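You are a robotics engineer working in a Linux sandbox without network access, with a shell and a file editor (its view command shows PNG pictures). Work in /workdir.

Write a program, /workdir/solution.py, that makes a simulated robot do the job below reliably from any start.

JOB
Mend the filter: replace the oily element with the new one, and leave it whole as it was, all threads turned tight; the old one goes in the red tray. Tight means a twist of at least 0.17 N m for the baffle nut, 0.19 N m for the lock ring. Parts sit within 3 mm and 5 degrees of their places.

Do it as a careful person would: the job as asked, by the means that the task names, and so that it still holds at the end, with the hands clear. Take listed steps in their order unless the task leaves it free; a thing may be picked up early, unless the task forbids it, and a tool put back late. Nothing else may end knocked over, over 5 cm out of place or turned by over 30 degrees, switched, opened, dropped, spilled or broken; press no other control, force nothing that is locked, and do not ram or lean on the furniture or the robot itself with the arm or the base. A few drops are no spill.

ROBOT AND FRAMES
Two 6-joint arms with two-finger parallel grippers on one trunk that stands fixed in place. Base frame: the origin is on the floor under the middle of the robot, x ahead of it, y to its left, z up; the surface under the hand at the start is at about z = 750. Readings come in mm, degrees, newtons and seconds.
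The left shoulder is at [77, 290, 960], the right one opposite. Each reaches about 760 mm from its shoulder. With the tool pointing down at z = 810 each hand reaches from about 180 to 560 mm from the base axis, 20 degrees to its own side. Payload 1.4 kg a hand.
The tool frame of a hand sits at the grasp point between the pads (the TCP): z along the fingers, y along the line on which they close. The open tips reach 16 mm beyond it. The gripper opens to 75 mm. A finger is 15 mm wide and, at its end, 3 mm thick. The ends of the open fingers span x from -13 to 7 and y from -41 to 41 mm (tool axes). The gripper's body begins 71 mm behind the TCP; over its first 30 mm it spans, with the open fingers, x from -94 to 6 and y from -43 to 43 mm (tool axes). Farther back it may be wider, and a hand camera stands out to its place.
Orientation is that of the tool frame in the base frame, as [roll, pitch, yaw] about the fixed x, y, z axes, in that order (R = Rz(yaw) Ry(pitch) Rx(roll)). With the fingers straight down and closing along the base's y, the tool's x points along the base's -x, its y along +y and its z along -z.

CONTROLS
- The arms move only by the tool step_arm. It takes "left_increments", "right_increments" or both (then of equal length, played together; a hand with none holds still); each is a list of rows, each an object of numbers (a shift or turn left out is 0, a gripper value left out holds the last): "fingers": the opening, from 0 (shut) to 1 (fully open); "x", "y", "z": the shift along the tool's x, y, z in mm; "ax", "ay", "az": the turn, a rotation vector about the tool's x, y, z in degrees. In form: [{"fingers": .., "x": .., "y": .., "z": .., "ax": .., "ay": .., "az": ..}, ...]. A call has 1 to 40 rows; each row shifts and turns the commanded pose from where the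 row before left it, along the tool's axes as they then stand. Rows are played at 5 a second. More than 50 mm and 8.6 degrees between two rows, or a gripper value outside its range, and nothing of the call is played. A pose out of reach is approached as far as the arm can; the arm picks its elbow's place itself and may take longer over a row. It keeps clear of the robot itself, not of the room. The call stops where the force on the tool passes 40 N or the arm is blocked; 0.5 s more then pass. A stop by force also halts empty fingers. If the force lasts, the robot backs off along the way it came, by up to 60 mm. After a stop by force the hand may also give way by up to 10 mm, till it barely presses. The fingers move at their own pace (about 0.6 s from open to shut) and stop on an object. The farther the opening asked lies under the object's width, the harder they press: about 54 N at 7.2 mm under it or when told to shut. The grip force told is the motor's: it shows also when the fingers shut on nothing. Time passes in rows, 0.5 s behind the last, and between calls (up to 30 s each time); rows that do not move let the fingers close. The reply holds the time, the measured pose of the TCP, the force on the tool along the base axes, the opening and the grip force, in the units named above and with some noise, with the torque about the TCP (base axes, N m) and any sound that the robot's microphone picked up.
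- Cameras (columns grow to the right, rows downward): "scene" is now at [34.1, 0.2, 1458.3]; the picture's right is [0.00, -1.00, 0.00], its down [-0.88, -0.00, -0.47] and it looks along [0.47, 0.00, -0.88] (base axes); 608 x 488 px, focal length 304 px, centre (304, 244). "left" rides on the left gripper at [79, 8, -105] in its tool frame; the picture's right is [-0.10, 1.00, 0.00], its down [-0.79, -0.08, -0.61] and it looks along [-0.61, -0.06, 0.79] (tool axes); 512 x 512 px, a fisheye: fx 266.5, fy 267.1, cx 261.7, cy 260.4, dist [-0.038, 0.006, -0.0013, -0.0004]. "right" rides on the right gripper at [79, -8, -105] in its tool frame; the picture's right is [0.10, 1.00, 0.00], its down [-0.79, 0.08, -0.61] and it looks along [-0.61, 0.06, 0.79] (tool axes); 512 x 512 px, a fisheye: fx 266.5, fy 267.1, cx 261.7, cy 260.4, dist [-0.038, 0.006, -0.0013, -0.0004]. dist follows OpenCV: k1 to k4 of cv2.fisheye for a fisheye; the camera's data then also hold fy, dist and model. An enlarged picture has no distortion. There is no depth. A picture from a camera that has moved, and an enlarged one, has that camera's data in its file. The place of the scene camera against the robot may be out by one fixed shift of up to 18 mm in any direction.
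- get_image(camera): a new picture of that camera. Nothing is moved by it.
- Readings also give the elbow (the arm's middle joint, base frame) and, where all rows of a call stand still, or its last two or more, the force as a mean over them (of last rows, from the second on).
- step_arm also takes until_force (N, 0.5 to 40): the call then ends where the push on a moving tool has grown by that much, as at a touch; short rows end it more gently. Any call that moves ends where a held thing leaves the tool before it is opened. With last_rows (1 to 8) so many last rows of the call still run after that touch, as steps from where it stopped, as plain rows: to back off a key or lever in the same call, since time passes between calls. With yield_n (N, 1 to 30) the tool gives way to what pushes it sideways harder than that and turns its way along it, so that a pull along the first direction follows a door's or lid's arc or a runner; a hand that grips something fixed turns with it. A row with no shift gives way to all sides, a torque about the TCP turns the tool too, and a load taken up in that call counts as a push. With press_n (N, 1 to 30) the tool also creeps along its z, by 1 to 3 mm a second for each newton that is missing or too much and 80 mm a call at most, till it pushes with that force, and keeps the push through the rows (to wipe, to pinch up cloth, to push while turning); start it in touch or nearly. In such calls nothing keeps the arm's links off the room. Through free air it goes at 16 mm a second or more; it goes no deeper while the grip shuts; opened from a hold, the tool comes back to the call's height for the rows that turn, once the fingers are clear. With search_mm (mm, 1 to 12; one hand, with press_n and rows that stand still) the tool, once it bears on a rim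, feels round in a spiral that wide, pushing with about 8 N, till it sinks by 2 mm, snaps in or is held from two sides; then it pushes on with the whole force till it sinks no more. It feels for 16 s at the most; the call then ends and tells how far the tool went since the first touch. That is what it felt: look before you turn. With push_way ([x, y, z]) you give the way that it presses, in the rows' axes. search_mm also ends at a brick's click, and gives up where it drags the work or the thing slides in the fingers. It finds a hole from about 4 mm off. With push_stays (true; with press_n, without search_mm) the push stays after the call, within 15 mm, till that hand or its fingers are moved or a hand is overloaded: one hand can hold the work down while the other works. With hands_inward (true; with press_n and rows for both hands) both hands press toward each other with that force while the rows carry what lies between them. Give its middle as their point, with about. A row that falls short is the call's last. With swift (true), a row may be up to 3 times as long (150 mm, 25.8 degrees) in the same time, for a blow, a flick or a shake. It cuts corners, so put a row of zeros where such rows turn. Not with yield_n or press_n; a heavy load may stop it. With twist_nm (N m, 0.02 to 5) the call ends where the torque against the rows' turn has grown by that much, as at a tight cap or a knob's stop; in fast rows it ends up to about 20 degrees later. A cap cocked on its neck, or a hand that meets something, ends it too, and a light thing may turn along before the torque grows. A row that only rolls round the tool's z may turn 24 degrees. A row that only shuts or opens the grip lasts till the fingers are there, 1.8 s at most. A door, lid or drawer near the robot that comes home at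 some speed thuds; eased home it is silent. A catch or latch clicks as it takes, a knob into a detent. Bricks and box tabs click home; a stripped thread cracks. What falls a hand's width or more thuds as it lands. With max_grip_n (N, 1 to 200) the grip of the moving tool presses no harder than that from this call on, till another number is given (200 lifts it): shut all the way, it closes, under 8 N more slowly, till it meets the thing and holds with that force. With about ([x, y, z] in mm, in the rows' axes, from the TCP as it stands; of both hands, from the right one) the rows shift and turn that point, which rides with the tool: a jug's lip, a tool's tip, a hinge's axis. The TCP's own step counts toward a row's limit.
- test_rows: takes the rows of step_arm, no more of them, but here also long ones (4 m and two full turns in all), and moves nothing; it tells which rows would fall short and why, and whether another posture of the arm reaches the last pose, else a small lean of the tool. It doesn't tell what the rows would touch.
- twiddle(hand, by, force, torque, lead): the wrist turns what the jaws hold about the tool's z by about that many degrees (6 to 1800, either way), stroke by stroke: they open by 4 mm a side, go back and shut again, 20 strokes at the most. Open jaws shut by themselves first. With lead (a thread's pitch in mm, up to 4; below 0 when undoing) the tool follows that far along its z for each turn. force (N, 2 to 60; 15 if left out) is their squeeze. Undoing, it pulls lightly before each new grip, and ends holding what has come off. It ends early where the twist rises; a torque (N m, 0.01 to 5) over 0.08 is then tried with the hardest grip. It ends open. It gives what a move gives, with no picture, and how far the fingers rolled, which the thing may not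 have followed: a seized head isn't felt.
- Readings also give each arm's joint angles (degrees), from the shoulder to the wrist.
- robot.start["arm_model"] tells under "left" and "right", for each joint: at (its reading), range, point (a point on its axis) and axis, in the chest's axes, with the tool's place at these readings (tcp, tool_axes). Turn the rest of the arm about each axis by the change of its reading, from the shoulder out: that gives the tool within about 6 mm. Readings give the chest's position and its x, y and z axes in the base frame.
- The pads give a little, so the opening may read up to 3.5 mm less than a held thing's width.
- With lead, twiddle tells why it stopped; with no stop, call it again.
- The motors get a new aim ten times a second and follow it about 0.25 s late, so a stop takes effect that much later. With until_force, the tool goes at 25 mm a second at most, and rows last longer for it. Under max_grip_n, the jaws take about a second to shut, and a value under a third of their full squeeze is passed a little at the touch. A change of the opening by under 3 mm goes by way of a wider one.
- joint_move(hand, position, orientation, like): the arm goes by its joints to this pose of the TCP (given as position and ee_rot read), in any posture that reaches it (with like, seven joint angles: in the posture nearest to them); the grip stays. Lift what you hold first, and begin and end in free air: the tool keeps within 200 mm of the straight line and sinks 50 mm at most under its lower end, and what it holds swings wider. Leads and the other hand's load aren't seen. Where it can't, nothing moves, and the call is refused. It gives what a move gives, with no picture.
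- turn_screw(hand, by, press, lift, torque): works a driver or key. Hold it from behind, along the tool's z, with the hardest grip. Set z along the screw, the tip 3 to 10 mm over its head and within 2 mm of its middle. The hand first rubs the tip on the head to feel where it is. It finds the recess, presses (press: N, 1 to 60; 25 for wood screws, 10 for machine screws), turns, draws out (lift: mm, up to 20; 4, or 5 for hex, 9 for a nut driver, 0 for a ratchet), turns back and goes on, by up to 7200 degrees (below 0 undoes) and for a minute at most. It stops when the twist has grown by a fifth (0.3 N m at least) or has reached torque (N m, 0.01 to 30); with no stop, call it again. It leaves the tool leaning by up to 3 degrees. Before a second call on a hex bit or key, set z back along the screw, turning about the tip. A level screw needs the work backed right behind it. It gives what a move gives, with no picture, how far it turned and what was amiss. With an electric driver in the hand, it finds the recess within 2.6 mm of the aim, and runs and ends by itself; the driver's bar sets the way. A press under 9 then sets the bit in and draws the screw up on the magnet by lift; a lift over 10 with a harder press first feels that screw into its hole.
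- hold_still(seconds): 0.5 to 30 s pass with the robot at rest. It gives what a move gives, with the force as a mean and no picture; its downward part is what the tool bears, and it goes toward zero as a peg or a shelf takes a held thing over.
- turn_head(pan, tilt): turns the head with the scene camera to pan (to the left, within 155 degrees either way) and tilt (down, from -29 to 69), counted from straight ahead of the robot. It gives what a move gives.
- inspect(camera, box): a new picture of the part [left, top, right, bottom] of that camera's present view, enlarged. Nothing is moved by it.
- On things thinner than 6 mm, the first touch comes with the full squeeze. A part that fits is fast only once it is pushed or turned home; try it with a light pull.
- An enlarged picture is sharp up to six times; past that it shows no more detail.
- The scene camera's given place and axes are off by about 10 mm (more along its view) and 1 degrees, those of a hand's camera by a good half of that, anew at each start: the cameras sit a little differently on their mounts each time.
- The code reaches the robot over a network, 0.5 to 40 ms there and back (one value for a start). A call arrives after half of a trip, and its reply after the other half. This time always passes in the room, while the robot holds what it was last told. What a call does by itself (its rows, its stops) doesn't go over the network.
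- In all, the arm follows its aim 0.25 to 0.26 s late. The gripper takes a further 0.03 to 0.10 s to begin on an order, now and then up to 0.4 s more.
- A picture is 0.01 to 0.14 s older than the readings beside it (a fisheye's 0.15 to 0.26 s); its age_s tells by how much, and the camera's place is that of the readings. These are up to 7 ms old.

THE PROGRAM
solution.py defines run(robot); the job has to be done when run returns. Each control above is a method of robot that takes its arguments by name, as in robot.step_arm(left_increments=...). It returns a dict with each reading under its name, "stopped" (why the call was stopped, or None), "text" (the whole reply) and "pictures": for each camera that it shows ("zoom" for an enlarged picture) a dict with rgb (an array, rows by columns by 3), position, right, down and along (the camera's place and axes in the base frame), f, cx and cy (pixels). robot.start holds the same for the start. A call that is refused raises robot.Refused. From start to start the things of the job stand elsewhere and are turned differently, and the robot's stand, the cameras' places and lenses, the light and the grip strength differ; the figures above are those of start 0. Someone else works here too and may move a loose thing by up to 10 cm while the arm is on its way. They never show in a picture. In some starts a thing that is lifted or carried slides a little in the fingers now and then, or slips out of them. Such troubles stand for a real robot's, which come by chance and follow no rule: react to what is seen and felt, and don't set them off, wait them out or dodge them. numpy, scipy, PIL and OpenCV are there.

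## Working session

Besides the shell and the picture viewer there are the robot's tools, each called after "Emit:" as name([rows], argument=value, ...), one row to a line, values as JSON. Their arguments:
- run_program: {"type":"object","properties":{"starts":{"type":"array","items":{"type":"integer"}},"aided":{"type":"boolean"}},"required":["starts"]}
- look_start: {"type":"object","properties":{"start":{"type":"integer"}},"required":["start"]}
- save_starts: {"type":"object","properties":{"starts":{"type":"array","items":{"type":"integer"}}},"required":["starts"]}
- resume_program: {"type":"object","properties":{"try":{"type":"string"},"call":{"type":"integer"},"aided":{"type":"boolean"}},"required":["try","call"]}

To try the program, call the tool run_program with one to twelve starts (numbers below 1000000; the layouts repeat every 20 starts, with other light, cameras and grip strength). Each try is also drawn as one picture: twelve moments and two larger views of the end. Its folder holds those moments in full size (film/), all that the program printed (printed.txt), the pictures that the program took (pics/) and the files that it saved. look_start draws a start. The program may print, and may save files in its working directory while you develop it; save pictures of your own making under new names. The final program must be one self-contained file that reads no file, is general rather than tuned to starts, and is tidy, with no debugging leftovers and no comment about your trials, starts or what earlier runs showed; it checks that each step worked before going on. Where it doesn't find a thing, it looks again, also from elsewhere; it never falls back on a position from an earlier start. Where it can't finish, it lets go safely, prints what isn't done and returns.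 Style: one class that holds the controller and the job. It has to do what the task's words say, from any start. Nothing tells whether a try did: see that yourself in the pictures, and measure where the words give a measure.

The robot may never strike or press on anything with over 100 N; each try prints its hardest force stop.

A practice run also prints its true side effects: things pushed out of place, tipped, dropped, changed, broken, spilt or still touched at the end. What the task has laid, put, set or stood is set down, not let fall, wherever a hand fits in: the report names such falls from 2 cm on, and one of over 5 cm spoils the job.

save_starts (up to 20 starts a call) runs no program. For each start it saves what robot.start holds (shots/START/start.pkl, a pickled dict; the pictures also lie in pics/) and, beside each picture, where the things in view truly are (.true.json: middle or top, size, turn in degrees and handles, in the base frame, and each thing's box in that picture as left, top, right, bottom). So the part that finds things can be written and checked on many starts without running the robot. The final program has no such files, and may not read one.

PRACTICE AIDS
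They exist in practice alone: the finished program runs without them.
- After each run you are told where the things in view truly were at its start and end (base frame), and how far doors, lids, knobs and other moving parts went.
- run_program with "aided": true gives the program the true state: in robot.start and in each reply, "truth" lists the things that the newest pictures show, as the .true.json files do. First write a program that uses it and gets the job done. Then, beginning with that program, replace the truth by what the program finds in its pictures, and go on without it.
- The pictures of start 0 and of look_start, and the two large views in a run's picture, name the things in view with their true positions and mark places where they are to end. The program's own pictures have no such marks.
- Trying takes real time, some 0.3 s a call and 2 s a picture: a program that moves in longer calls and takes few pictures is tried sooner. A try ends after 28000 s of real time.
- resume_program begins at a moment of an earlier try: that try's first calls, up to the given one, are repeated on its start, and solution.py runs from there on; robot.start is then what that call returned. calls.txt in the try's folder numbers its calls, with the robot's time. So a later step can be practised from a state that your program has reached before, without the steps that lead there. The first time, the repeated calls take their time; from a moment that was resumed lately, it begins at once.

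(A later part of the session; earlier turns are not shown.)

Emit:
run_program(starts=[0], aided=true)

```text
start 0: the program ran to its end; ended at 116 s after 52 calls; force stops 0; side effects: filter head is still touched; filter ring is still touched; picture: runs/007_start0/film.png
truly, at the start (base frame, mm): filter head middle [368.0, 60.0, 812.0], turned -80.0 degrees; new element middle [479.0, 135.0, 772.0], turned 27.0 degrees; baffle middle [368.0, 60.0, 849.0], turned -80.0 degrees; filter bowl middle [368.0, 60.0, 843.0], turned -80.0 degrees; bowl guard middle [368.0, 60.0, 838.0], turned -80.0 degrees; baffle nut middle [368.0, 60.0, 859.0], turned -80.0 degrees; lock ring middle [368.0, 60.0, 813.0], turned -80.0 degrees; red tray top [562.0, -158.0, 763.0], turned -46.0 degrees; filter kit board middle [445.0, 35.0, 757.0], turned -46.0 degrees; scrap tray middle [562.0, -158.0, 771.0], turned -46.0 degrees; air filter leaflet middle [564.0, 326.0, 883.0], turned -45.0 degrees
truly, at the end (base frame, mm): filter head middle [367.0, 62.0, 812.0], turned -71.0 degrees; new element middle [479.0, 135.0, 772.0], turned 27.0 degrees; baffle middle [367.0, 62.0, 849.0], turned -71.0 degrees; filter bowl middle [367.0, 62.0, 843.0], turned -72.0 degrees; bowl guard middle [367.0, 62.0, 838.0], turned -72.0 degrees; baffle nut middle [367.0, 62.0, 859.0], turned -71.0 degrees; lock ring middle [367.0, 62.0, 814.0], turned -8.0 degrees; oily element middle [367.0, 62.0, 832.0], turned -71.0 degrees; red tray top [562.0, -158.0, 763.0], turned -46.0 degrees; filter kit board middle [445.0, 35.0, 757.0], turned -46.0 degrees; scrap tray middle [562.0, -158.0, 771.0], turned -46.0 degrees; air filter leaflet middle [564.0, 326.0, 883.0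], turned -45.0 degrees
mount [4.26 6.21 0.08] [-0.5   0.51 -0.25] 0.91
[-11.59  -3.35   1.07] [-2.45  1.69 -0.29] 0.9097775237409705
calib [ 0.13 -0.79 -0.79 -1.24  0.62  0.41 -9.76 -2.17 -8.57  0.01 -0.09 -0.01 -0.01 -0.01 -0.  ] [0. 0. 0. 0. 0. 0.]
[ 0.79 -0.21 -0.8 ] [-0.1   0.16 -0.11] 0.8990771854608429
calib [ -0.27   0.41  -0.86  -2.59   0.3    0.04 -15.33  -0.57   0.87   0.34  -0.18   0.02   0.03   0.03  -0.  ] [0.17 0.02 0.12 0.01 0.04 0.04]
[-1.34  0.6  -0.37] [0.02 0.15 0.04] 0.8693320564880282
calib [ -0.91   0.85  -1.71  -2.21   0.02  -0.63 -19.44  -3.33   0.58   0.56  -0.26   0.07   0.05  -0.02   0.02] [0.24 0.11 0.03 0.01 0.06 0.03]
[ 2.05  1.04 -0.04] [ 0.04 -0.12 -0.14] 0.8552435620765276
calib [ -0.55   0.93   0.31  -3.9    0.1   -0.17 -16.31  -2.22   6.94   0.33  -0.63   0.04   0.09   0.04   0.07] [0.4  0.25 0.13 0.02 0.07 0.08]
[-0.94 -0.29 -0.19] [-0.04  0.13  0.2 ] 0.8607005582354326
calib [ -0.57   0.57  -0.05  -3.54   0.19  -0.26 -16.92  -2.41   5.1    0.38  -0.3    0.04   0.01   0.07   0.03] [0.53 0.27 0.14 0.03 0.09 0.08]
[-1.39  1.77  0.03] [ 0.05 -0.06  0.51] 0.875151709117947
calib [ -0.7    0.67  -0.32  -3.58   0.25  -0.39 -18.77  -2.79   6.     0.45  -0.11   0.05   0.03   0.09   0.08] [0.73 0.64 0.12 0.03 0.08 0.19]
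[-0.41  0.57 -0.01] [ 0.14 -0.05  0.15] 0.8802037729598691
60 [ 0.55  0.08 -1.74] [ 0.02 -0.19  0.01] [ 1.3 -1.3  0.8]
40 [1.4  0.22 1.69] [ 0.03  0.48 -0.06] [ 0.1 -0.1  1. ]
20 [ 0.81 -1.25  3.34] [0.04 0.59 0.11] [ 2.2 -0.6  1.8]
8 [ 0.77 -1.04  4.07] [0.03 0.23 0.27] [ 0.4 -0.8  1.4]
0 [ 1.07 -0.43  3.16] [-0.02  0.15 -0.19] [-0.1  0.4  1.7]
[-0.45 -1.14 -0.98] [0.02 0.02 0.05] 0.80623421972573
45 59.4  [-1.7 -1.2  2. ]
48 115.1 fingers rolled: -107.0 | strokes: 6 | stopped: the arm has no room for the strokes [9.47 8.56 5.81] [  -4.59   -1.09 -115.37] 56.5 [4.  1.3 0.3]
  truth 50 [('filter head', [367.0, 62.0, 812.0], -71.0, 0), ('lock ring', [367.0, 62.0, 814.0], -8.0, 0), ('bowl guard', [367.0, 62.0, 838.0], -72.0, 0)]
```

```bash
cd /workdir; cat $(ls -d runs/* | tail -1)/printed.txt
```

```text
mount [4.26 6.21 0.08] [-0.5   0.51 -0.25] 0.91
[-11.59  -3.35   1.07] [-2.45  1.69 -0.29] 0.9097775237409705
calib [ 0.13 -0.79 -0.79 -1.24  0.62  0.41 -9.76 -2.17 -8.57  0.01 -0.09 -0.01 -0.01 -0.01 -0.  ] [0. 0. 0. 0. 0. 0.]
[ 0.79 -0.21 -0.8 ] [-0.1   0.16 -0.11] 0.8990771854608429
calib [ -0.27   0.41  -0.86  -2.59   0.3    0.04 -15.33  -0.57   0.87   0.34  -0.18   0.02   0.03   0.03  -0.  ] [0.17 0.02 0.12 0.01 0.04 0.04]
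[-1.34  0.6  -0.37] [0.02 0.15 0.04] 0.8693320564880282
calib [ -0.91   0.85  -1.71  -2.21   0.02  -0.63 -19.44  -3.33   0.58   0.56  -0.26   0.07   0.05  -0.02   0.02] [0.24 0.11 0.03 0.01 0.06 0.03]
[ 2.05  1.04 -0.04] [ 0.04 -0.12 -0.14] 0.8552435620765276
calib [ -0.55   0.93   0.31  -3.9    0.1   -0.17 -16.31  -2.22   6.94   0.33  -0.63   0.04   0.09   0.04   0.07] [0.4  0.25 0.13 0.02 0.07 0.08]
[-0.94 -0.29 -0.19] [-0.04  0.13  0.2 ] 0.8607005582354326
calib [ -0.57   0.57  -0.05  -3.54   0.19  -0.26 -16.92  -2.41   5.1    0.38  -0.3    0.04   0.01   0.07   0.03] [0.53 0.27 0.14 0.03 0.09 0.08]
[-1.39  1.77  0.03] [ 0.05 -0.06  0.51] 0.875151709117947
calib [ -0.7    0.67  -0.32  -3.58   0.25  -0.39 -18.77  -2.79   6.     0.45  -0.11   0.05   0.03   0.09   0.08] [0.73 0.64 0.12 0.03 0.08 0.19]
[-0.41  0.57 -0.01] [ 0.14 -0.05  0.15] 0.8802037729598691
60 [ 0.55  0.08 -1.74] [ 0.02 -0.19  0.01] [ 1.3 -1.3  0.8]
40 [1.4  0.22 1.69] [ 0.03  0.48 -0.06] [ 0.1 -0.1  1. ]
20 [ 0.81 -1.25  3.34] [0.04 0.59 0.11] [ 2.2 -0.6  1.8]
8 [ 0.77 -1.04  4.07] [0.03 0.23 0.27] [ 0.4 -0.8  1.4]
0 [ 1.07 -0.43  3.16] [-0.02  0.15 -0.19] [-0.1  0.4  1.7]
[-0.45 -1.14 -0.98] [0.02 0.02 0.05] 0.80623421972573
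45 59.4  [-1.7 -1.2  2. ]
48 115.1 fingers rolled: -107.0 | strokes: 6 | stopped: the arm has no room for the strokes [9.47 8.56 5.81] [  -4.59   -1.09 -115.37] 56.5 [4.  1.3 0.3]
  truth 50 [('filter head', [367.0, 62.0, 812.0], -71.0, 0), ('lock ring', [367.0, 62.0, 814.0], -8.0, 0), ('bowl guard', [367.0, 62.0, 838.0], -72.0, 0)]
```

```bash
cd /workdir && ls && wc -l *.py
```

```text
an1.py
an2.py
an3.py
an4.py
an5.py
an6.py
an7.py
an8.py
an9.py
ctl.py
d.pkl
dev.py
e1.py
fing.pkl
fit0.py
lib0.py
mk.py
mod0.py
mont.py
pics
runs
shots
solution.py
start0
v
vis.py
   15 an1.py
    8 an2.py
   15 an3.py
   13 an4.py
   13 an5.py
   16 an6.py
   25 an7.py
   67 an8.py
   21 an9.py
  232 ctl.py
   25 dev.py
   31 e1.py
   59 fit0.py
   60 lib0.py
    2 mk.py
   85 mod0.py
   13 mont.py
  592 solution.py
  304 vis.py
 1596 total
```

```bash
cd /workdir && cat vis.py ctl.py
```

```text
from collections import namedtuple
from types import SimpleNamespace

import cv2
import numpy as np
from scipy.optimize import least_squares
from scipy.spatial.transform import Rotation

UP = np.array([0.0, 0.0, 1.0])


# ---------------------------------------------------------------- geometry
def rot(vector):
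    """Rotation matrix of a rotation vector in degrees."""
    return cv2.Rodrigues(np.radians(np.asarray(vector, float)))[0]


def rotvec(matrix):
    return np.degrees(Rotation.from_matrix(matrix[:3, :3]).as_rotvec())


def frame(shift=(0, 0, 0), turn=(0, 0, 0)):
    result = np.eye(4)
    result[:3, :3] = rot(turn) if np.ndim(turn) == 1 else turn
    result[:3, 3] = shift
    return result


def inv(pose):
    return frame(-pose[:3, 3] @ pose[:3, :3], pose[:3, :3].T)


def carry(pose, points):
    return np.asarray(points, float) @ pose[:3, :3].T + pose[:3, 3]


def unit(vectors):
    return vectors / (np.linalg.norm(vectors, axis=-1, keepdims=True) + 1e-12)


def dot(a, b):
    return (a * b).sum(-1)


# ------------------------------------------------------------------ solids
Solid = namedtuple('Solid', 'colour low high outer inner corners sides fillet place sharp')


def tube(colour, low, high, outer, inner=0.0, fillet=0.3, place=np.eye(4), sharp=1.0):
    """A cylinder about z, hollow if inner is given. sharp tells how much its edges count in a fit."""
    return Solid(np.array(colour, float), low, high, outer, inner, None, None, fillet, place, sharp)


def block(colour, low, high, foot, top=None, fillet=0.3, place=np.eye(4), sharp=1.0):
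    """A convex block between two outlines, each given anticlockwise."""
    corners = np.array([[(x, y, z) for x, y in outline] for outline, z in ((foot, low), (foot if top is None else top, high))])
    sides = unit(np.cross(np.roll(corners[0], -1, 0) - corners[0], corners[1] - corners[0]))
    return Solid(np.array(colour, float), low, high, 0, 0, corners, sides, fillet, place, sharp)


def oblong(left, right, front, back):
    return [(right, front), (right, back), (left, back), (left, front)]


def box(colour, low, high, half_x, half_y, **more):
    return block(colour, low, high, oblong(-half_x, half_x, -half_y, half_y), **more)


def placed(pose, solids):
    return [solid._replace(place=pose @ solid.place) for solid in solids]


def hit(solid, eye, rays):
    """Distance and surface normal at which each ray meets a solid, in the solid's own frame."""
    normals, reach = np.array([UP, -UP]), np.array([solid.high, -solid.low])
    if solid.corners is not None:
        normals, reach = np.vstack([normals, solid.sides]), np.r_[reach, dot(solid.sides, solid.corners[0])]
    slope = rays @ normals.T + 1e-12
    cross = (reach - normals @ eye) / slope
    entry = np.where(slope < 0, cross, -np.inf)
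    near, far = entry.max(1), np.where(slope > 0, cross, np.inf).min(1)
    normal = normals[entry.argmax(1)]
    if solid.corners is None:
        square = dot(rays[:, :2], rays[:, :2]) + 1e-12
        middle = -(rays[:, :2] @ eye[:2]) / square
        for radius, sign in ((solid.outer, 1), (solid.inner, -1)):
            half = middle ** 2 - (eye[:2] @ eye[:2] - radius ** 2) / square
            root = np.sqrt(np.maximum(half, 0))
            if sign > 0:
                wall, far = middle - root, np.where(half > 0, np.minimum(far, middle + root), -np.inf)
                on_wall = wall > near
            else:
                wall, on_wall = middle + root, abs(near - middle) < root
            near = np.where(on_wall, wall, near)
            radial = sign * unit((eye + near[:, None] * rays) * [1, 1, 0])
            normal = np.where(on_wall[:, None], radial, normal)
    return np.where((near < far) & (near > 0), near, np.inf), normal


def cast(solids, rays, up):
    """What the camera sees along each ray: distance, solid number, normal and shaded colour."""
    shape = rays.shape[:-1]
    distance, number = np.full(shape, np.inf), np.full(shape, -1)
    normal, colour = np.zeros(rays.shape), np.full(rays.shape, 100.0)
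    for index, solid in enumerate(solids):
        turn = solid.place[:3, :3]
        far, face = hit(solid, -solid.place[:3, 3] @ turn, rays.reshape(-1, 3) @ turn)
        far, face = far.reshape(shape), face.reshape(rays.shape)
        nearer = far < distance
        distance[nearer], number[nearer] = far[nearer], index
        normal[nearer], colour[nearer] = face[nearer] @ turn.T, solid.colour
    return distance, number, normal, colour * (0.6 + 0.4 * np.clip(normal @ up, 0, 1))[..., None]


def edges(solid, spacing):
    """Points along a solid's edges in the camera frame: sharp, as they show with the fillet, and tangents."""
    eye = -solid.place[:3, 3] @ solid.place[:3, :3]
    runs = []

    def line(start, end, first, second):
        length = np.linalg.norm(end - start)
        margin = min(0.3, (1 + 1.5 * solid.fillet) / length)
        points = start + np.linspace(margin, 1 - margin, max(2, int(length / spacing)))[:, None] * (end - start)
        runs.append(np.broadcast_arrays(points, unit(end - start), first, second))

    if solid.corners is None:
        for radius, sign in ((solid.outer, 1), (solid.inner, -1)):
            if radius > 0:
                angles = np.linspace(0, 2 * np.pi, max(12, int(2 * np.pi * radius / spacing)), endpoint=False)
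                radial = np.stack([np.cos(angles), np.sin(angles), 0 * angles], 1)
                for height, cap in ((solid.high, UP), (solid.low, -UP)):
                    runs.append(np.broadcast_arrays(radius * radial + height * UP, np.cross(UP, radial), sign * radial, cap))
        away = np.hypot(eye[0], eye[1])
        for sign in (1, -1) if away > solid.outer else ():
            angle = np.arctan2(eye[1], eye[0]) + sign * np.arccos(solid.outer / away)
            radial = np.array([np.cos(angle), np.sin(angle), 0])
            line(solid.outer * radial + solid.low * UP, solid.outer * radial + solid.high * UP, radial, 0 * UP)
    else:
        foot, top = solid.corners
        for i, side in enumerate(solid.sides):
            line(top[i], top[(i + 1) % len(top)], side, UP)
            line(foot[i], foot[(i + 1) % len(top)], side, -UP)
            line(foot[i], top[i], solid.sides[i - 1], side)
    points, tangents, first, second = (np.vstack(column) for column in zip(*runs))
    sight, outward = eye - points, unit(first + second)
    grazing = unit(np.cross(tangents, sight))
    grazing *= np.sign(dot(grazing, outward))[:, None]
    crease = (dot(first, sight) > 0) & (dot(second, sight) > 0)
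    centre = -outward / dot(outward, first)[:, None]
    fillet = np.where(second[:, [2]] < 0, min(solid.fillet, 0.5), solid.fillet)
    shown = points + fillet * (centre + np.where(crease[:, None], outward, grazing))
    return carry(solid.place, points), carry(solid.place, shown), tangents @ solid.place[:3, :3].T


# ---------------------------------------------------------------- pictures
TONES = np.array([[0.3, 0.4, 0.3], [-1.2, 0.0, 1.2], [-0.6, 1.2, -0.6]])
Marks = namedtuple('Marks', 'points pixels normals filters contrast weights index')


def pixels_of(picture, points):
    return picture['f'] * points[..., :2] / points[..., 2:] + [picture['cx'], picture['cy']]


def rays_of(picture, pixels):
    flat = (np.asarray(pixels, float) - [picture['cx'], picture['cy']]) / picture['f']
    return unit(np.concatenate([flat, np.ones_like(flat[..., :1])], -1))


def marks_of(picture, solids, others, up, spacing):
    """The edge points of some solids that the picture should show, with the change of colour across each."""
    parts = [edges(solid, spacing) for solid in solids]
    sharp, shown, tangents = (np.concatenate(column) for column in zip(*parts))
    owner = np.concatenate([np.full(len(part[0]), i) for i, part in enumerate(parts)])
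    weights = np.array([solid.sharp for solid in solids])[owner]
    pixels = pixels_of(picture, sharp)
    height, width = picture['rgb'].shape[:2]
    keep = (weights > 0) & (sharp[:, 2] > 5) & np.all((pixels > 3) & (pixels < [width - 4, height - 4]), 1)
    index = np.flatnonzero(keep)
    sharp, shown, tangents, owner, pixels, weights = (a[keep] for a in (sharp, shown, tangents, owner, pixels, weights))
    along = unit(pixels_of(picture, sharp + 0.01 * tangents) - pixels)
    normals = np.stack([along[:, 1], -along[:, 0]], 1)
    rays = rays_of(picture, pixels + np.array([-3.0, -0.05, 0.05, 3.0])[:, None, None] * normals)
    distance, number, face, colour = cast(solids + others, rays, up)
    beside = np.linalg.norm(np.cross(np.minimum(distance, 1e4)[..., None] * rays - sharp, up), axis=-1)
    shadow = np.where((number != owner) & (face @ up > 0.7), np.minimum(0.55 + beside / 20, 1), 1)
    tones = np.log(colour * shadow[..., None] + 12) @ TONES.T
    change = (tones[2] + tones[3] - tones[0] - tones[1]) / 2
    contrast = np.linalg.norm(change, axis=1)
    keep = (abs(distance[1:3].min(0) - np.linalg.norm(sharp, axis=1)) < 3) & (contrast > 0.15)
    keep &= np.linalg.norm(tones[2] - tones[1], axis=1) > 0.1
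    for near, far in ((1, 0), (2, 3)):
        weights = weights * np.where((number[near] == number[far]) & (dot(face[near], face[far]) > 0.5), 1, 0.25)
    weights = weights * np.where(number[1] == number[2], 0.3, 1) * np.minimum(contrast / 0.4, 1)
    return Marks(*(a[keep] for a in (shown, pixels_of(picture, shown), normals, unit(change) @ TONES, contrast, weights, index)))


def responses(picture, marks, reach):
    """Strength of the expected change of colour along each mark's normal."""
    steps = np.arange(-reach - 5, reach + 5.01, 0.5)
    spots = marks.pixels[:, None] + steps[:, None] * marks.normals[:, None]
    along = marks.normals[:, None, ::-1] * [1, -1]
    image = picture['rgb'].astype(np.float32)
    profile = sum(cv2.remap(image, (spots + side * along).astype(np.float32), None, cv2.INTER_CUBIC,
                            borderMode=cv2.BORDER_REPLICATE) for side in (-2, -1, 0, 1, 2)) / 5
    profile = (profile + 12) / (profile.mean(1, keepdims=True) + 12)
    signal = dot(profile, marks.filters[:, None])
    taps = np.arange(-5, 5.01, 0.5)
    narrow, wide = (taps * np.exp(-0.5 * (taps / width) ** 2) for width in (1.0, 2.2))
    kernel = narrow / (narrow @ taps) - 0.9 * wide / (wide @ taps)
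    return steps[10:-10], np.lib.stride_tricks.sliding_window_view(signal, 21, axis=1) @ (1.5 * kernel / kernel[10:].sum())


def find_edges(picture, marks, reach):
    """Offset of the picture's edge from each mark, and how clearly it shows (0 to 1)."""
    steps, strength = responses(picture, marks, reach)
    inner = strength[:, 1:-1]
    peaks = (inner >= strength[:, :-2]) & (inner > strength[:, 2:])
    rated = np.where(peaks, inner * (1 - 0.4 * (steps[1:-1] / reach) ** 2), 0)
    best, rows = rated.argmax(1), np.arange(len(rated))
    before, at, after = (strength[rows, best + k] for k in range(3))
    offsets = steps[best + 1] + 0.25 * np.clip((after - before) / (2 * at - before - after + 1e-9), -1, 1)
    return offsets, np.clip((rated[rows, best] - 0.03) / np.minimum(0.3 * marks.contrast, 0.15), 0, 1)


def best_shift(picture, marks, reach, step):
    """The shift of all marks, within reach pixels, at which the picture fits them best, and its score."""
    key = ('slopes', step)
    if key not in picture:
        image = np.log(cv2.GaussianBlur(picture['rgb'].astype(np.float32), (0, 0), 0.6 * step) + 12)
        picture[key] = [cv2.Sobel(image, cv2.CV_32F, dx, 1 - dx) * (0.19 * step) for dx in (1, 0)]
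    steps = np.arange(-(reach // step), reach // step + 1) * step
    shifts = np.stack(np.meshgrid(steps, steps), -1).reshape(-1, 2)
    spots = (marks.pixels[:, None] + shifts).astype(np.float32)
    strength = sum((cv2.remap(slope, spots, None, cv2.INTER_LINEAR) @ (marks.filters * marks.normals[:, [i]]).astype(np.float32)[..., None])[..., 0]
                   for i, slope in enumerate(picture[key]))
    scores = marks.weights @ np.clip(strength / np.minimum(0.5 * marks.contrast, 0.3)[:, None], -0.3, 1) / marks.weights.sum()
    return shifts[scores.argmax()], scores.max()


def camera_pose(picture):
    left, _, right = np.linalg.svd(np.stack([picture['right'], picture['down'], picture['along']], 1))
    return frame(picture['position'], left @ right)


def agreement(marks, residuals, clarity):
    """The share of a model's edges that the picture bears out."""
    return float(marks.weights @ (clarity / (1 + (residuals / 1.5) ** 4)) / (marks.weights.sum() + 1e-9))


def refine(views, pose, spread, reaches=(10, 6, 4, 2.5, 2.5), anchor=None):
    """Fits a body's pose to the edges in some pictures. Each view is (picture, solids, other solids in the room).

    spread is how far (mm, degrees, in the body's axes) the pose may be expected to lie from anchor.
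    Returns the pose and its agreement with the pictures.
    """
    anchor, stiffness = pose if anchor is None else anchor, 1 / np.square(spread)
    quality = 0.0
    for reach in reaches:
        found = []
        for picture, solids, others in views:
            to_camera = inv(picture['pose'])
            marks = marks_in(picture, pose, solids, others, 5)
            if len(marks.points) >= 12:
                offsets, clarity = find_edges(picture, marks, reach)
                found.append((picture, to_camera, marks, carry(inv(to_camera @ pose), marks.points), offsets, clarity))
        if not found:
            return pose, 0.0
        for _ in range(4):
            drift = inv(anchor) @ pose
            matrix, gradient, scores = np.diag(stiffness), stiffness * np.r_[drift[:3, 3], rotvec(drift)], []
            for picture, to_camera, marks, points, offsets, clarity in found:
                seen = carry(to_camera @ pose, points)
                residuals = dot(pixels_of(picture, seen) - marks.pixels, marks.normals) - offsets
                across = np.c_[marks.normals, -dot(marks.normals, seen[:, :2]) / seen[:, 2]] * picture['f'] / seen[:, 2:]
                across = across @ (to_camera @ pose)[:3, :3]
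                jacobian = np.c_[across, np.radians(np.cross(points, across))]
                weights = 0.5 * clarity * marks.weights / (1 + (4 * residuals / reach) ** 2)
                matrix += jacobian.T @ (jacobian * weights[:, None])
                gradient += jacobian.T @ (weights * residuals)
                scores.append(agreement(marks, residuals, clarity))
            step = -np.linalg.solve(matrix, gradient)
            pose, quality = pose @ frame(step[:3], step[3:]), float(np.mean(scores))
    return pose, quality


def marks_in(picture, pose, solids, others, apart):
    """Marks of a body at a pose in the room, about so many pixels apart."""
    to_camera = inv(picture['pose'])
    spacing = apart * np.linalg.norm((to_camera @ pose)[:3, 3]) / picture['f']
    return marks_of(picture, placed(to_camera @ pose, solids), placed(to_camera, others), to_camera[:3, 2], spacing)


def search(view, guesses, reach, step=4):
    """Slides each guessed pose across the picture, by up to reach pixels. Returns (score, pose), best first."""
    picture, solids, others = view
    results = []
    for guess in guesses:
        marks = marks_in(picture, guess, solids, others, 9)
        if len(marks.points) >= 12:
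            shift, score = best_shift(picture, marks, reach, step)
            middle, camera = marks.pixels.mean(0), picture['pose']
            swing = frame(turn=np.degrees(np.cross(rays_of(picture, middle), rays_of(picture, middle + shift))))
            results.append((score, camera @ swing @ inv(camera) @ guess))
    return sorted(results, key=lambda result: -result[0])


# ------------------------------------------------------- the things of the job
BOARD_Z = 759.0
BOARD, STEEL, ALLOY, BRASS, CYAN = (100, 118, 130), (72, 73, 73), (130, 136, 140), (170, 130, 35), (50, 150, 215)
BLACK, ORANGE, CLEAR, FINGER = (48, 48, 50), (215, 115, 50), (190, 205, 205), (60, 60, 58)
GROUND = [box(BOARD, BOARD_Z - 9, BOARD_Z, 2000, 2000)]
HEXAGON = [(10 * np.sin(a), -10 * np.cos(a)) for a in np.radians(range(0, 360, 60))]
HEAD = [box(STEEL, 0, 10, 80, 60, fillet=1.7, sharp=0.6), box(ALLOY, 10, 39.6, 27.6, 27.6, fillet=2, sharp=0.6)]
for port in (frame((0, 0, 24.9), (0, 90, 0)), frame((0, 0, 24.9), (0, -90, 0))):
    HEAD += [block(BRASS, 27.6, 40, HEXAGON, place=port, fillet=0.6, sharp=0.5),
             tube(CYAN, 40, 47.9, 6.5, place=port, fillet=0.6, sharp=1.5)]
TOP = [tube(BLACK, 44, 64, 29.5, 22.5, fillet=0.8, sharp=0.3), tube(ORANGE, 64, 101, 23.55, 21.5, fillet=0.1, sharp=1.5),
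       tube(CLEAR, 54, 110.6, 20.9, sharp=0.3)]


def fingers(gap):
    """Both fingers in the tool frame."""
    solids = []
    for side in (1, -1):
        tip, knuckle, root = (oblong(back, front, *sorted((side * (gap / 2 + inner), side * (gap / 2 + outer))))
                              for back, front, inner, outer in ((-7.5, 5.4, 0, 2.97), (-28.9, 5.5, 0.42, 7.7), (-79.6, 6.3, 5.26, 27.5)))
        solids += [block(FINGER, -11.3, 16, knuckle, tip, fillet=0.5), block(FINGER, -60, -11.3, root, knuckle, fillet=0.5)]
    return solids


def hand_pose(point, heading, lean=0.0):
    """The tool pointing down at a point, its camera looking along a heading; lean tips the fingers that way."""
    return frame(point, rot((0, 0, heading)) @ rot((0, 180 - lean, 0)))


def raised(pose, height):
    return frame(height * UP) @ pose


# ------------------------------------------------------------------ the arms
JOINTS = [0, 1, 3, 4, 5, 6]
FRICTION_LAG = np.array([0.27, 0.6, 0.55, 0.22, 0.12, 0.3])
GEAR_PLAY = np.array([0.2, 0, 0, 0, 0, 0])


def forward(arm, angles):
    """Tool pose at some joint angles, and its change (mm, degrees) for a degree of each joint."""
    pose, axes, points = arm.chest, [], []
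    for point, axis, change in zip(arm.points, arm.axes, angles - arm.zero):
        axes.append(pose[:3, :3] @ axis)
        points.append(carry(pose, point))
        turn = rot(axis * change)
        pose = pose @ frame(point - turn @ point, turn)
    pose = pose @ arm.tool
    return pose, np.vstack([np.radians(np.cross(axes, pose[:3, 3] - np.array(points))).T, np.transpose(axes)])


def true_pose(arm, angles):
    return arm.base @ forward(arm, angles + arm.offsets)[0]


def solve(arm, pose, angles, margin=1.0):
    """Joint readings, near the given ones, that truly put the tool at a pose; None if it is out of reach."""
    goal = inv(arm.base) @ pose
    for _ in range(20):
        now, jacobian = forward(arm, angles + arm.offsets)
        error = np.r_[goal[:3, 3] - now[:3, 3], rotvec(goal @ inv(now))]
        if abs(error).max() < 0.01:
            inside = np.all((angles > arm.limits[:, 0] + margin) & (angles < arm.limits[:, 1] - margin))
            return angles if inside else None
        step = np.linalg.solve(jacobian.T @ jacobian + 1e-4 * np.eye(6), jacobian.T @ error)
        angles = angles + step * min(1, 25 / abs(step).max())
    return None


def between(start, end, share):
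    return frame(start[:3, 3] + share * (end[:3, 3] - start[:3, 3]), start[:3, :3] @ rot(share * rotvec(inv(start) @ end)))


class Trouble(Exception):
    """A step of the job could not be done."""


class FilterJob:
    def __init__(self, robot):
        self.robot, self.reading = robot, robot.start
        self.arms = {side: self.make_arm(side) for side in ('left', 'right')}
        self.head = None

    def make_arm(self, side):
        model, lens = self.reading['arm_model'][side], self.reading['pictures'][side]
        arm = SimpleNamespace(
            side=side, lens=lens, chest=frame(self.reading['chest position']),
            zero=np.array(model['at'])[JOINTS], limits=np.array(model['range'])[JOINTS],
            points=np.array(model['point'])[JOINTS], axes=unit(np.array(model['axis'])[JOINTS]),
            tool=frame(model['tcp'], Rotation.from_matrix(np.transpose(model['tool_axes'])).as_matrix()),
            base=np.eye(4), offsets=np.zeros(6), lag=np.zeros(6), play=np.zeros(6),
            angles=np.array(self.reading[side + '_joint angles'])[JOINTS])
        arm.mount = inv(self.read_pose(arm)) @ camera_pose(lens)
        return arm

    # ------------------------------------------------------------- readings
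    def call(self, name, **arguments):
        reply = getattr(self.robot, name)(**arguments)
        if 'left_position' in reply:
            self.reading = reply
            for arm in self.arms.values():
                angles = np.array(reply[arm.side + '_joint angles'])[JOINTS]
                angles = solve_read(arm, self.read_pose(arm), angles)
                arm.play = np.clip(arm.play + angles - arm.angles, -GEAR_PLAY, GEAR_PLAY)
                arm.angles = angles
        return reply

    def read_pose(self, arm):
        turn = Rotation.from_euler('xyz', self.reading[arm.side + '_ee_rot'], degrees=True).as_matrix()
        return frame(self.reading[arm.side + '_position'], turn)

    def tool(self, arm):
        return true_pose(arm, arm.angles - arm.play)

    def gap(self, arm):
        return self.reading[arm.side + '_finger_gap']

    def force(self, arm):
        return np.array(self.reading[arm.side + '_contact_force'])

    # --------------------------------------------------------------- motion
    def follow(self, arm, poses, rest=1, **options):
        """Plays one row for each true pose. Each joint's aim is put ahead by its friction and play."""
        links, lag, play = arm.angles - arm.play, arm.lag, arm.play
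        start, aims = arm.angles, [arm.angles + arm.lag]
        for pose in poses:
            ahead = solve(arm, pose, links)
            if ahead is None:
                raise Trouble(f'the {arm.side} hand cannot reach {pose[:3, 3].round()}')
            way = np.where(abs(ahead - links) > 0.04, np.sign(ahead - links), 0)
            lag, play = np.where(way, way * FRICTION_LAG, lag), np.where(way, way * GEAR_PLAY, play)
            links = np.where(way, ahead, links)
            aims.append(links + play + lag)
        steps = [forward(arm, aim)[0] for aim in aims]
        steps = [inv(before) @ after for before, after in zip(steps, steps[1:])]
        rows = [dict(zip(('x', 'y', 'z', 'ax', 'ay', 'az'), map(float, np.r_[step[:3, 3], rotvec(step)]))) for step in steps]
        reply = self.call('step_arm', **{arm.side + '_increments': rows + [{}] * rest}, **options)
        arm.lag = np.clip(aims[-1] - arm.angles, -FRICTION_LAG, FRICTION_LAG)
        return reply

    def move(self, arm, pose, pace=25.0, **options):
        """A straight move at about pace mm a row."""
        start = self.tool(arm)
        count = max(np.linalg.norm(pose[:3, 3] - start[:3, 3]) / pace, np.linalg.norm(rotvec(inv(start) @ pose)) / 6)
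        count = min(max(1, int(np.ceil(count))), 38)
        return self.follow(arm, [between(start, pose, (i + 1) / count) for i in range(count)], **options)

    def settle(self, arm, pose, tolerance=0.6, tries=5):
        for _ in range(tries):
            error = inv(pose) @ self.tool(arm)
            if np.linalg.norm(error[:3, 3]) < tolerance and np.linalg.norm(rotvec(error)) < 0.6:
                break
            self.move(arm, pose, 8)

    def open_to(self, arm, gap, **options):
        return self.call('step_arm', **{arm.side + '_increments': [{'fingers': float(np.clip(gap / 75.8, 0, 1))}]}, **options)

    # ------------------------------------------------------------- pictures
    def zoom(self, arm, point, half_width):
        """An enlarged picture from a hand's camera that covers so many mm on either side of a point."""
        camera, lens = self.tool(arm) @ arm.mount, arm.lens
        seen = carry(inv(camera), point)
        corners = seen + half_width * np.array([(1, 0, 0), (-1, 0, 0), (0, 1, 0), (0, -1, 0)])
        off_axis = np.hypot(corners[:, 0], corners[:, 1])
        angle = np.arctan2(off_axis, corners[:, 2])
        bent = angle * np.polyval(np.r_[lens['dist'][::-1], 1], angle ** 2)
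        pixels = corners[:, :2] * (bent / off_axis)[:, None] * [lens['f'], lens['fy']] + [lens['cx'], lens['cy']]
        window = np.clip(np.r_[pixels.min(0), pixels.max(0)], 0, 511)
        self.call('hold_still', seconds=0.5)
        picture = dict(self.call('inspect', camera=arm.side, box=[int(edge) for edge in window])['pictures']['zoom'])
        picture['pose'] = self.tool(arm) @ arm.mount
        return picture

    def own_fingers(self, arm):
        return placed(self.tool(arm), fingers(self.gap(arm)))

    # ---------------------------------------------------------- calibration
    def find_mount(self, arm):
        """Finds where the camera truly sits on the hand, from how it sees the fingers."""
        views = []
        for gap in (25, 62):
            self.open_to(arm, gap)
            picture = self.zoom(arm, carry(self.tool(arm), (0, 0, 4)), 50)
            views.append((picture, fingers(self.gap(arm)), GROUND))
        tool, camera = self.tool(arm), views[-1][0]['pose']
        views = [(dict(picture, pose=camera), placed(inv(arm.mount), solids), others) for picture, solids, others in views]
        results = []
        for depth in range(-18, 19, 4):
            swung = search(views[0], [camera @ frame((0, 0, depth))], 80, 3)[0][1]
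            shift = carry(inv(camera) @ swung, (0, 0, 135)) - (0, 0, 135)
            results.append(refine(views, camera @ frame(shift), (4, 4, 8, 0.35, 0.35, 0.35), (10, 6, 4), camera))
        pose, quality = refine(views, max(results, key=lambda result: result[1])[0], (4, 4, 8, 0.35, 0.35, 0.35), (4, 2.5, 2.5), camera)
        print('mount', (inv(pose) @ camera)[:3, 3].round(2), rotvec(inv(pose) @ camera).round(2), round(quality, 2))
        if quality > 0.55:
            arm.mount = arm.mount @ inv(pose) @ camera
        return quality > 0.55

    def see_head(self, arm, solids, rough=False, held=()):
        picture = self.zoom(arm, carry(self.head, (0, 0, 30)), 125 if rough else 100)
        view = (picture, solids, GROUND + self.own_fingers(arm) + list(held))
        if rough:
            guesses = [raised(self.head @ frame(turn=(0, 0, yaw)), height) for yaw in (-6, 0, 6) for height in (-10, 0, 10)]
            results = [refine([(picture, solids, placed(guess @ frame((0, 0, -BOARD_Z)), GROUND) + view[2][1:])], guess, (20, 20, 20, 4, 4, 6), (14, 10, 6, 4, 2.5, 2.5))
                       for _, guess in search(view, guesses, 100)[:3]]
            return max(results, key=lambda result: result[1])
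        return refine([view], self.head, (3, 3, 1.5, 0.4, 0.4, 1))

    def calibrate(self, arm, sights):
        """Fits the arm's joint offsets and place to sights of the filter head: (joint angles, head in the tool frame)."""
        middle = frame((0, 0, 80))

        def misfit(values):
            arm.offsets, arm.base = values[:6], shoulder @ frame(values[6:9], values[9:12]) @ inv(shoulder)
            errors = [inv(self.head @ middle) @ true_pose(arm, angles) @ frame(turn=values[12:]) @ head @ middle for angles, head in sights]
            errors = [np.r_[error[:3, 3] / 0.5, rotvec(error) / 0.15] for error in errors]
            return np.r_[np.ravel(errors), values / np.repeat([2.5, 2.5, 25, 0.7, 0.2], 3)]

        shoulder = frame(carry(arm.chest, arm.points[0]))
        fit = least_squares(misfit, np.zeros(15), loss='soft_l1')
        errors = misfit(fit.x)[:-15].reshape(-1, 6)
        print('calib', fit.x.round(2), (errors.std(0) * np.repeat([0.5, 0.15], 3)).round(2))
        return fit.x[12:]


def solve_read(arm, pose, angles):
    """Sharpens the joint readings with the tool's reading, which has finer steps."""
    now, jacobian = forward(arm, angles)
    error = np.r_[pose[:3, 3] - now[:3, 3], rotvec(pose @ inv(now))]
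    weights = np.repeat([1 / 0.1, 1 / 0.05], 3) ** 2
    return angles + np.linalg.solve(jacobian.T @ (jacobian * weights[:, None]) + np.eye(6) / 0.07 ** 2, jacobian.T @ (weights * error))
```

```bash
cd /workdir && cat dev.py e1.py mk.py lib0.py mont.py
```

```text
# ---- DEV
import pickle
np.set_printoptions(precision=2, suppress=True, linewidth=200)
class Log:
    def __init__(s,robot):
        s._r=robot;s.start=robot.start;s.Refused=robot.Refused;s.log=[('start',{},robot.start,'')];s.tag='';s.n=0
    def __getattr__(s,n):
        f=getattr(s._r,n)
        def g(**k):
            r=f(**k);s.n+=1
            q=dict(r);q['pictures']={c:dict(p,rgb=cv2.imencode('.png',p['rgb'])[1]) for c,p in r.get('pictures',{}).items()}
            s.log.append((n,k,q,s.tag));return r
        return g
    def save(s): pickle.dump(s.log,open('log.pkl','wb'))
def truth(r,name):
    for t in r.get('truth',[]):
        if t['name']==name: return t
def extra(r):
    return ' | '.join(l for l in r['text'].split('\n') if not l.startswith(('left_','right_','chest','head pan','clock')) and 'allow a turn' not in l)
def run(robot):
    robot=Log(robot)
    try: experiment(robot)
    finally: robot.save()
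def prepare(J,robot):
    t=truth(robot.start,'filter head');J.head=frame(t['centre'][:2]+[BOARD_Z],(0,0,t['yaw']));F=J.head[:3,3]
    L,R=J.arms['left'],J.arms['right']
    J.move(R,hand_pose((280,-330,1000),0))
    az=np.degrees(np.arctan2(F[1]-300,F[0]-60))
    J.move(L,hand_pose(F+(-110,110,190),30));J.move(L,hand_pose(F+(-110,110,110),30));J.find_mount(L)
    J.move(L,hand_pose(F+(-110,110,170),30));J.open_to(L,75)
    sights=[]
    for d,yaw,lean in (((0,0,160),0,0),((0,0,150),70,0),((-40,40,190),20,0),((-20,-30,150),-20,15),((0,0,150),-70,0),((-50,0,150),-20,0)):
        J.move(L,hand_pose(F+d,az+yaw,lean))
        pose,q=J.see_head(L,HEAD+TOP,rough=len(sights)<2);e=inv(J.head)@pose;print(e[:3,3],rotvec(e),q)
        sights.append((L.angles-L.play,inv(J.tool(L))@pose));turn=J.calibrate(L,sights)
    return L,R,F,az
def tr(J,robot,names):
    r=J.call('get_image',camera='scene');r2=J.call('get_image',camera='left');T={t['name']:t for t in r['truth']+r2['truth']}
    print('  truth',robot.n,[(n,T[n]['centre'],T[n]['yaw'],T[n]['tilt']) for n in names if n in T])
def experiment(robot):
    J=FilterJob(robot);L,R,F,az=prepare(J,robot)
    G=hand_pose(F+(0,0,62),az)
    J.move(L,raised(G,85));J.settle(L,raised(G,80))
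    pose,q=J.see_head(L,HEAD+TOP);e=inv(J.head)@pose;print(e[:3,3],rotvec(e),q)
    G=hand_pose(carry(pose,(0,0,62)),az)
    for h in (60,40,20,8,0):
        J.move(L,raised(G,h),8);e=inv(raised(G,h))@J.tool(L);print(h,e[:3,3],rotvec(e),J.force(L))
    pose,q=J.see_head(L,HEAD+TOP);e=inv(J.head)@pose;print(e[:3,3],rotvec(e),q)
    r=J.open_to(L,0,max_grip_n=30);print(robot.n,J.gap(L),extra(r),J.force(L));J.zoom(L,F+(0,0,60),50)
    for i in range(6):
        r=J.call('twiddle',hand='left',by=-180,force=30,lead=-2);e=inv(G)@J.tool(L);print(robot.n,r['clock'],extra(r),e[:3,3],rotvec(e),J.gap(L),J.force(L))
        tr(J,robot,['filter head','lock ring','bowl guard'])
        if J.gap(L)<62: break
    J.zoom(L,F+(0,0,60),50)
import sys
open('solution.py','w').write(''.join(open(f).read() for f in ['vis.py','ctl.py','dev.py']+sys.argv[1:]))
import numpy as np, cv2, pickle
from scipy.spatial.transform import Rotation as Rot
from PIL import Image
def R_of(e): return Rot.from_euler('xyz',e,degrees=True).as_matrix()
def down(yaw): return R_of([180,0,180+yaw])
def project(p,P):
    P=np.atleast_2d(P)-p['position']
    c=np.stack([P@p['right'],P@p['down'],P@p['along']],1)
    if p.get('model')=='fisheye':
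        r=np.hypot(c[:,0],c[:,1]);t=np.arctan2(r,c[:,2]);k=p['dist']
        td=t*(1+k[0]*t**2+k[1]*t**4+k[2]*t**6+k[3]*t**8);s=td/np.maximum(r,1e-9)
        return np.stack([p['cx']+p['f']*s*c[:,0],p['cy']+p['fy']*s*c[:,1]],1)
    return np.stack([p['cx']+p['f']*c[:,0]/c[:,2],p['cy']+p.get('fy',p['f'])*c[:,1]/c[:,2]],1)
class B:
    def __init__(s,robot):
        s.r=robot;s.last=robot.start
    def pose(s,h): return np.array(s.last[h+'_position'],float),R_of(s.last[h+'_ee_rot'])
    def do(s,name,**k):
        r=getattr(s.r,name)(**k)
        if 'left_position' in r: s.last=r
        return r
    def rows(s,h,p,R,step=30,ang=8,**extra):
        p0,R0=s.pose(h);rv=Rot.from_matrix(R0.T@R).as_rotvec()
        n=int(max(1,np.ceil(np.linalg.norm(p-p0)/step),np.ceil(np.degrees(np.linalg.norm(rv))/ang)))
        out=[];Rc=R0
        for i in range(n):
            d=Rc.T@(p-p0)/n;a=np.degrees(rv)/n
            out.append(dict(x=d[0],y=d[1],z=d[2],ax=a[0],ay=a[1],az=a[2],**extra));Rc=Rc@Rot.from_rotvec(rv/n).as_matrix()
        return [{k:float(v) for k,v in r.items()} for r in out]
    def go(s,h,p,R,step=30,**k):
        return s.do('step_arm',**{h+'_increments':s.rows(h,np.array(p,float),R,step)},**k)
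    def zoom(s,cam,pic,P,half):
        u=project(pic,np.array(P,float))[0]
        return s.do('inspect',camera=cam,box=[int(u[0]-half),int(u[1]-half),int(u[0]+half),int(u[1]+half)])
class Log:
    def __init__(s,robot):
        s._r=robot;s.start=robot.start;s.Refused=robot.Refused;s.log=[('start',{},robot.start,'')];s.tag=''
    def __getattr__(s,n):
        f=getattr(s._r,n)
        def g(**k):
            r=f(**k)
            q=dict(r);q['pictures']={c:dict(p,rgb=cv2.imencode('.png',p['rgb'])[1]) for c,p in r.get('pictures',{}).items()}
            s.log.append((n,k,q,s.tag));return r
        return g
    def save(s): pickle.dump(s.log,open('log.pkl','wb'))
def load(d):
    L=pickle.load(open(d+'/log.pkl','rb'))
    for n,k,r,t in L:
        for p in r.get('pictures',{}).values():
            if p['rgb'].ndim<3: p['rgb']=cv2.imdecode(p['rgb'],1)
    return L
def truth(r,name):
    for t in r.get('truth',[]):
        if t['name']==name: return t
def window(b,cam,P,f):
    "enlarged view with about focal length f centred on P"
    h=cam;p0,R0=b.pose(h);s=1 if h=='left' else -1
    right=np.array([-.10*s,.995,0]);al=np.array([-.61,-.06*s,.79]);dn=np.cross(al,right)
    pic=dict(position=p0+R0@np.array([79,8*s,-105.]),right=R0@right,down=R0@dn,along=R0@al,**{k:b.r.start['pictures'][h][k] for k in('f','fy','cx','cy','dist','model')})
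    return b.zoom(cam,pic,P,256*pic['f']/f*.92)
import sys,numpy as np
from PIL import Image,ImageDraw
def mont(files,out,cols=3,size=None):
    ims=[Image.open(f).convert('RGB') for f in files]
    if size: ims=[i.resize((size,int(size*i.height/i.width)),Image.LANCZOS) for i in ims]
    w=max(i.width for i in ims);h=max(i.height for i in ims);rows=(len(ims)+cols-1)//cols
    M=Image.new('RGB',(w*min(cols,len(ims)),h*rows))
    for k,i in enumerate(ims):
        ImageDraw.Draw(i).text((3,3),files[k].split('/')[-1],fill=(255,255,0))
        M.paste(i,(w*(k%cols),h*(k//cols)))
    M.save(out)
if __name__=='__main__':
    mont(sys.argv[4:],sys.argv[1],int(sys.argv[2]),int(sys.argv[3]) or None)
```

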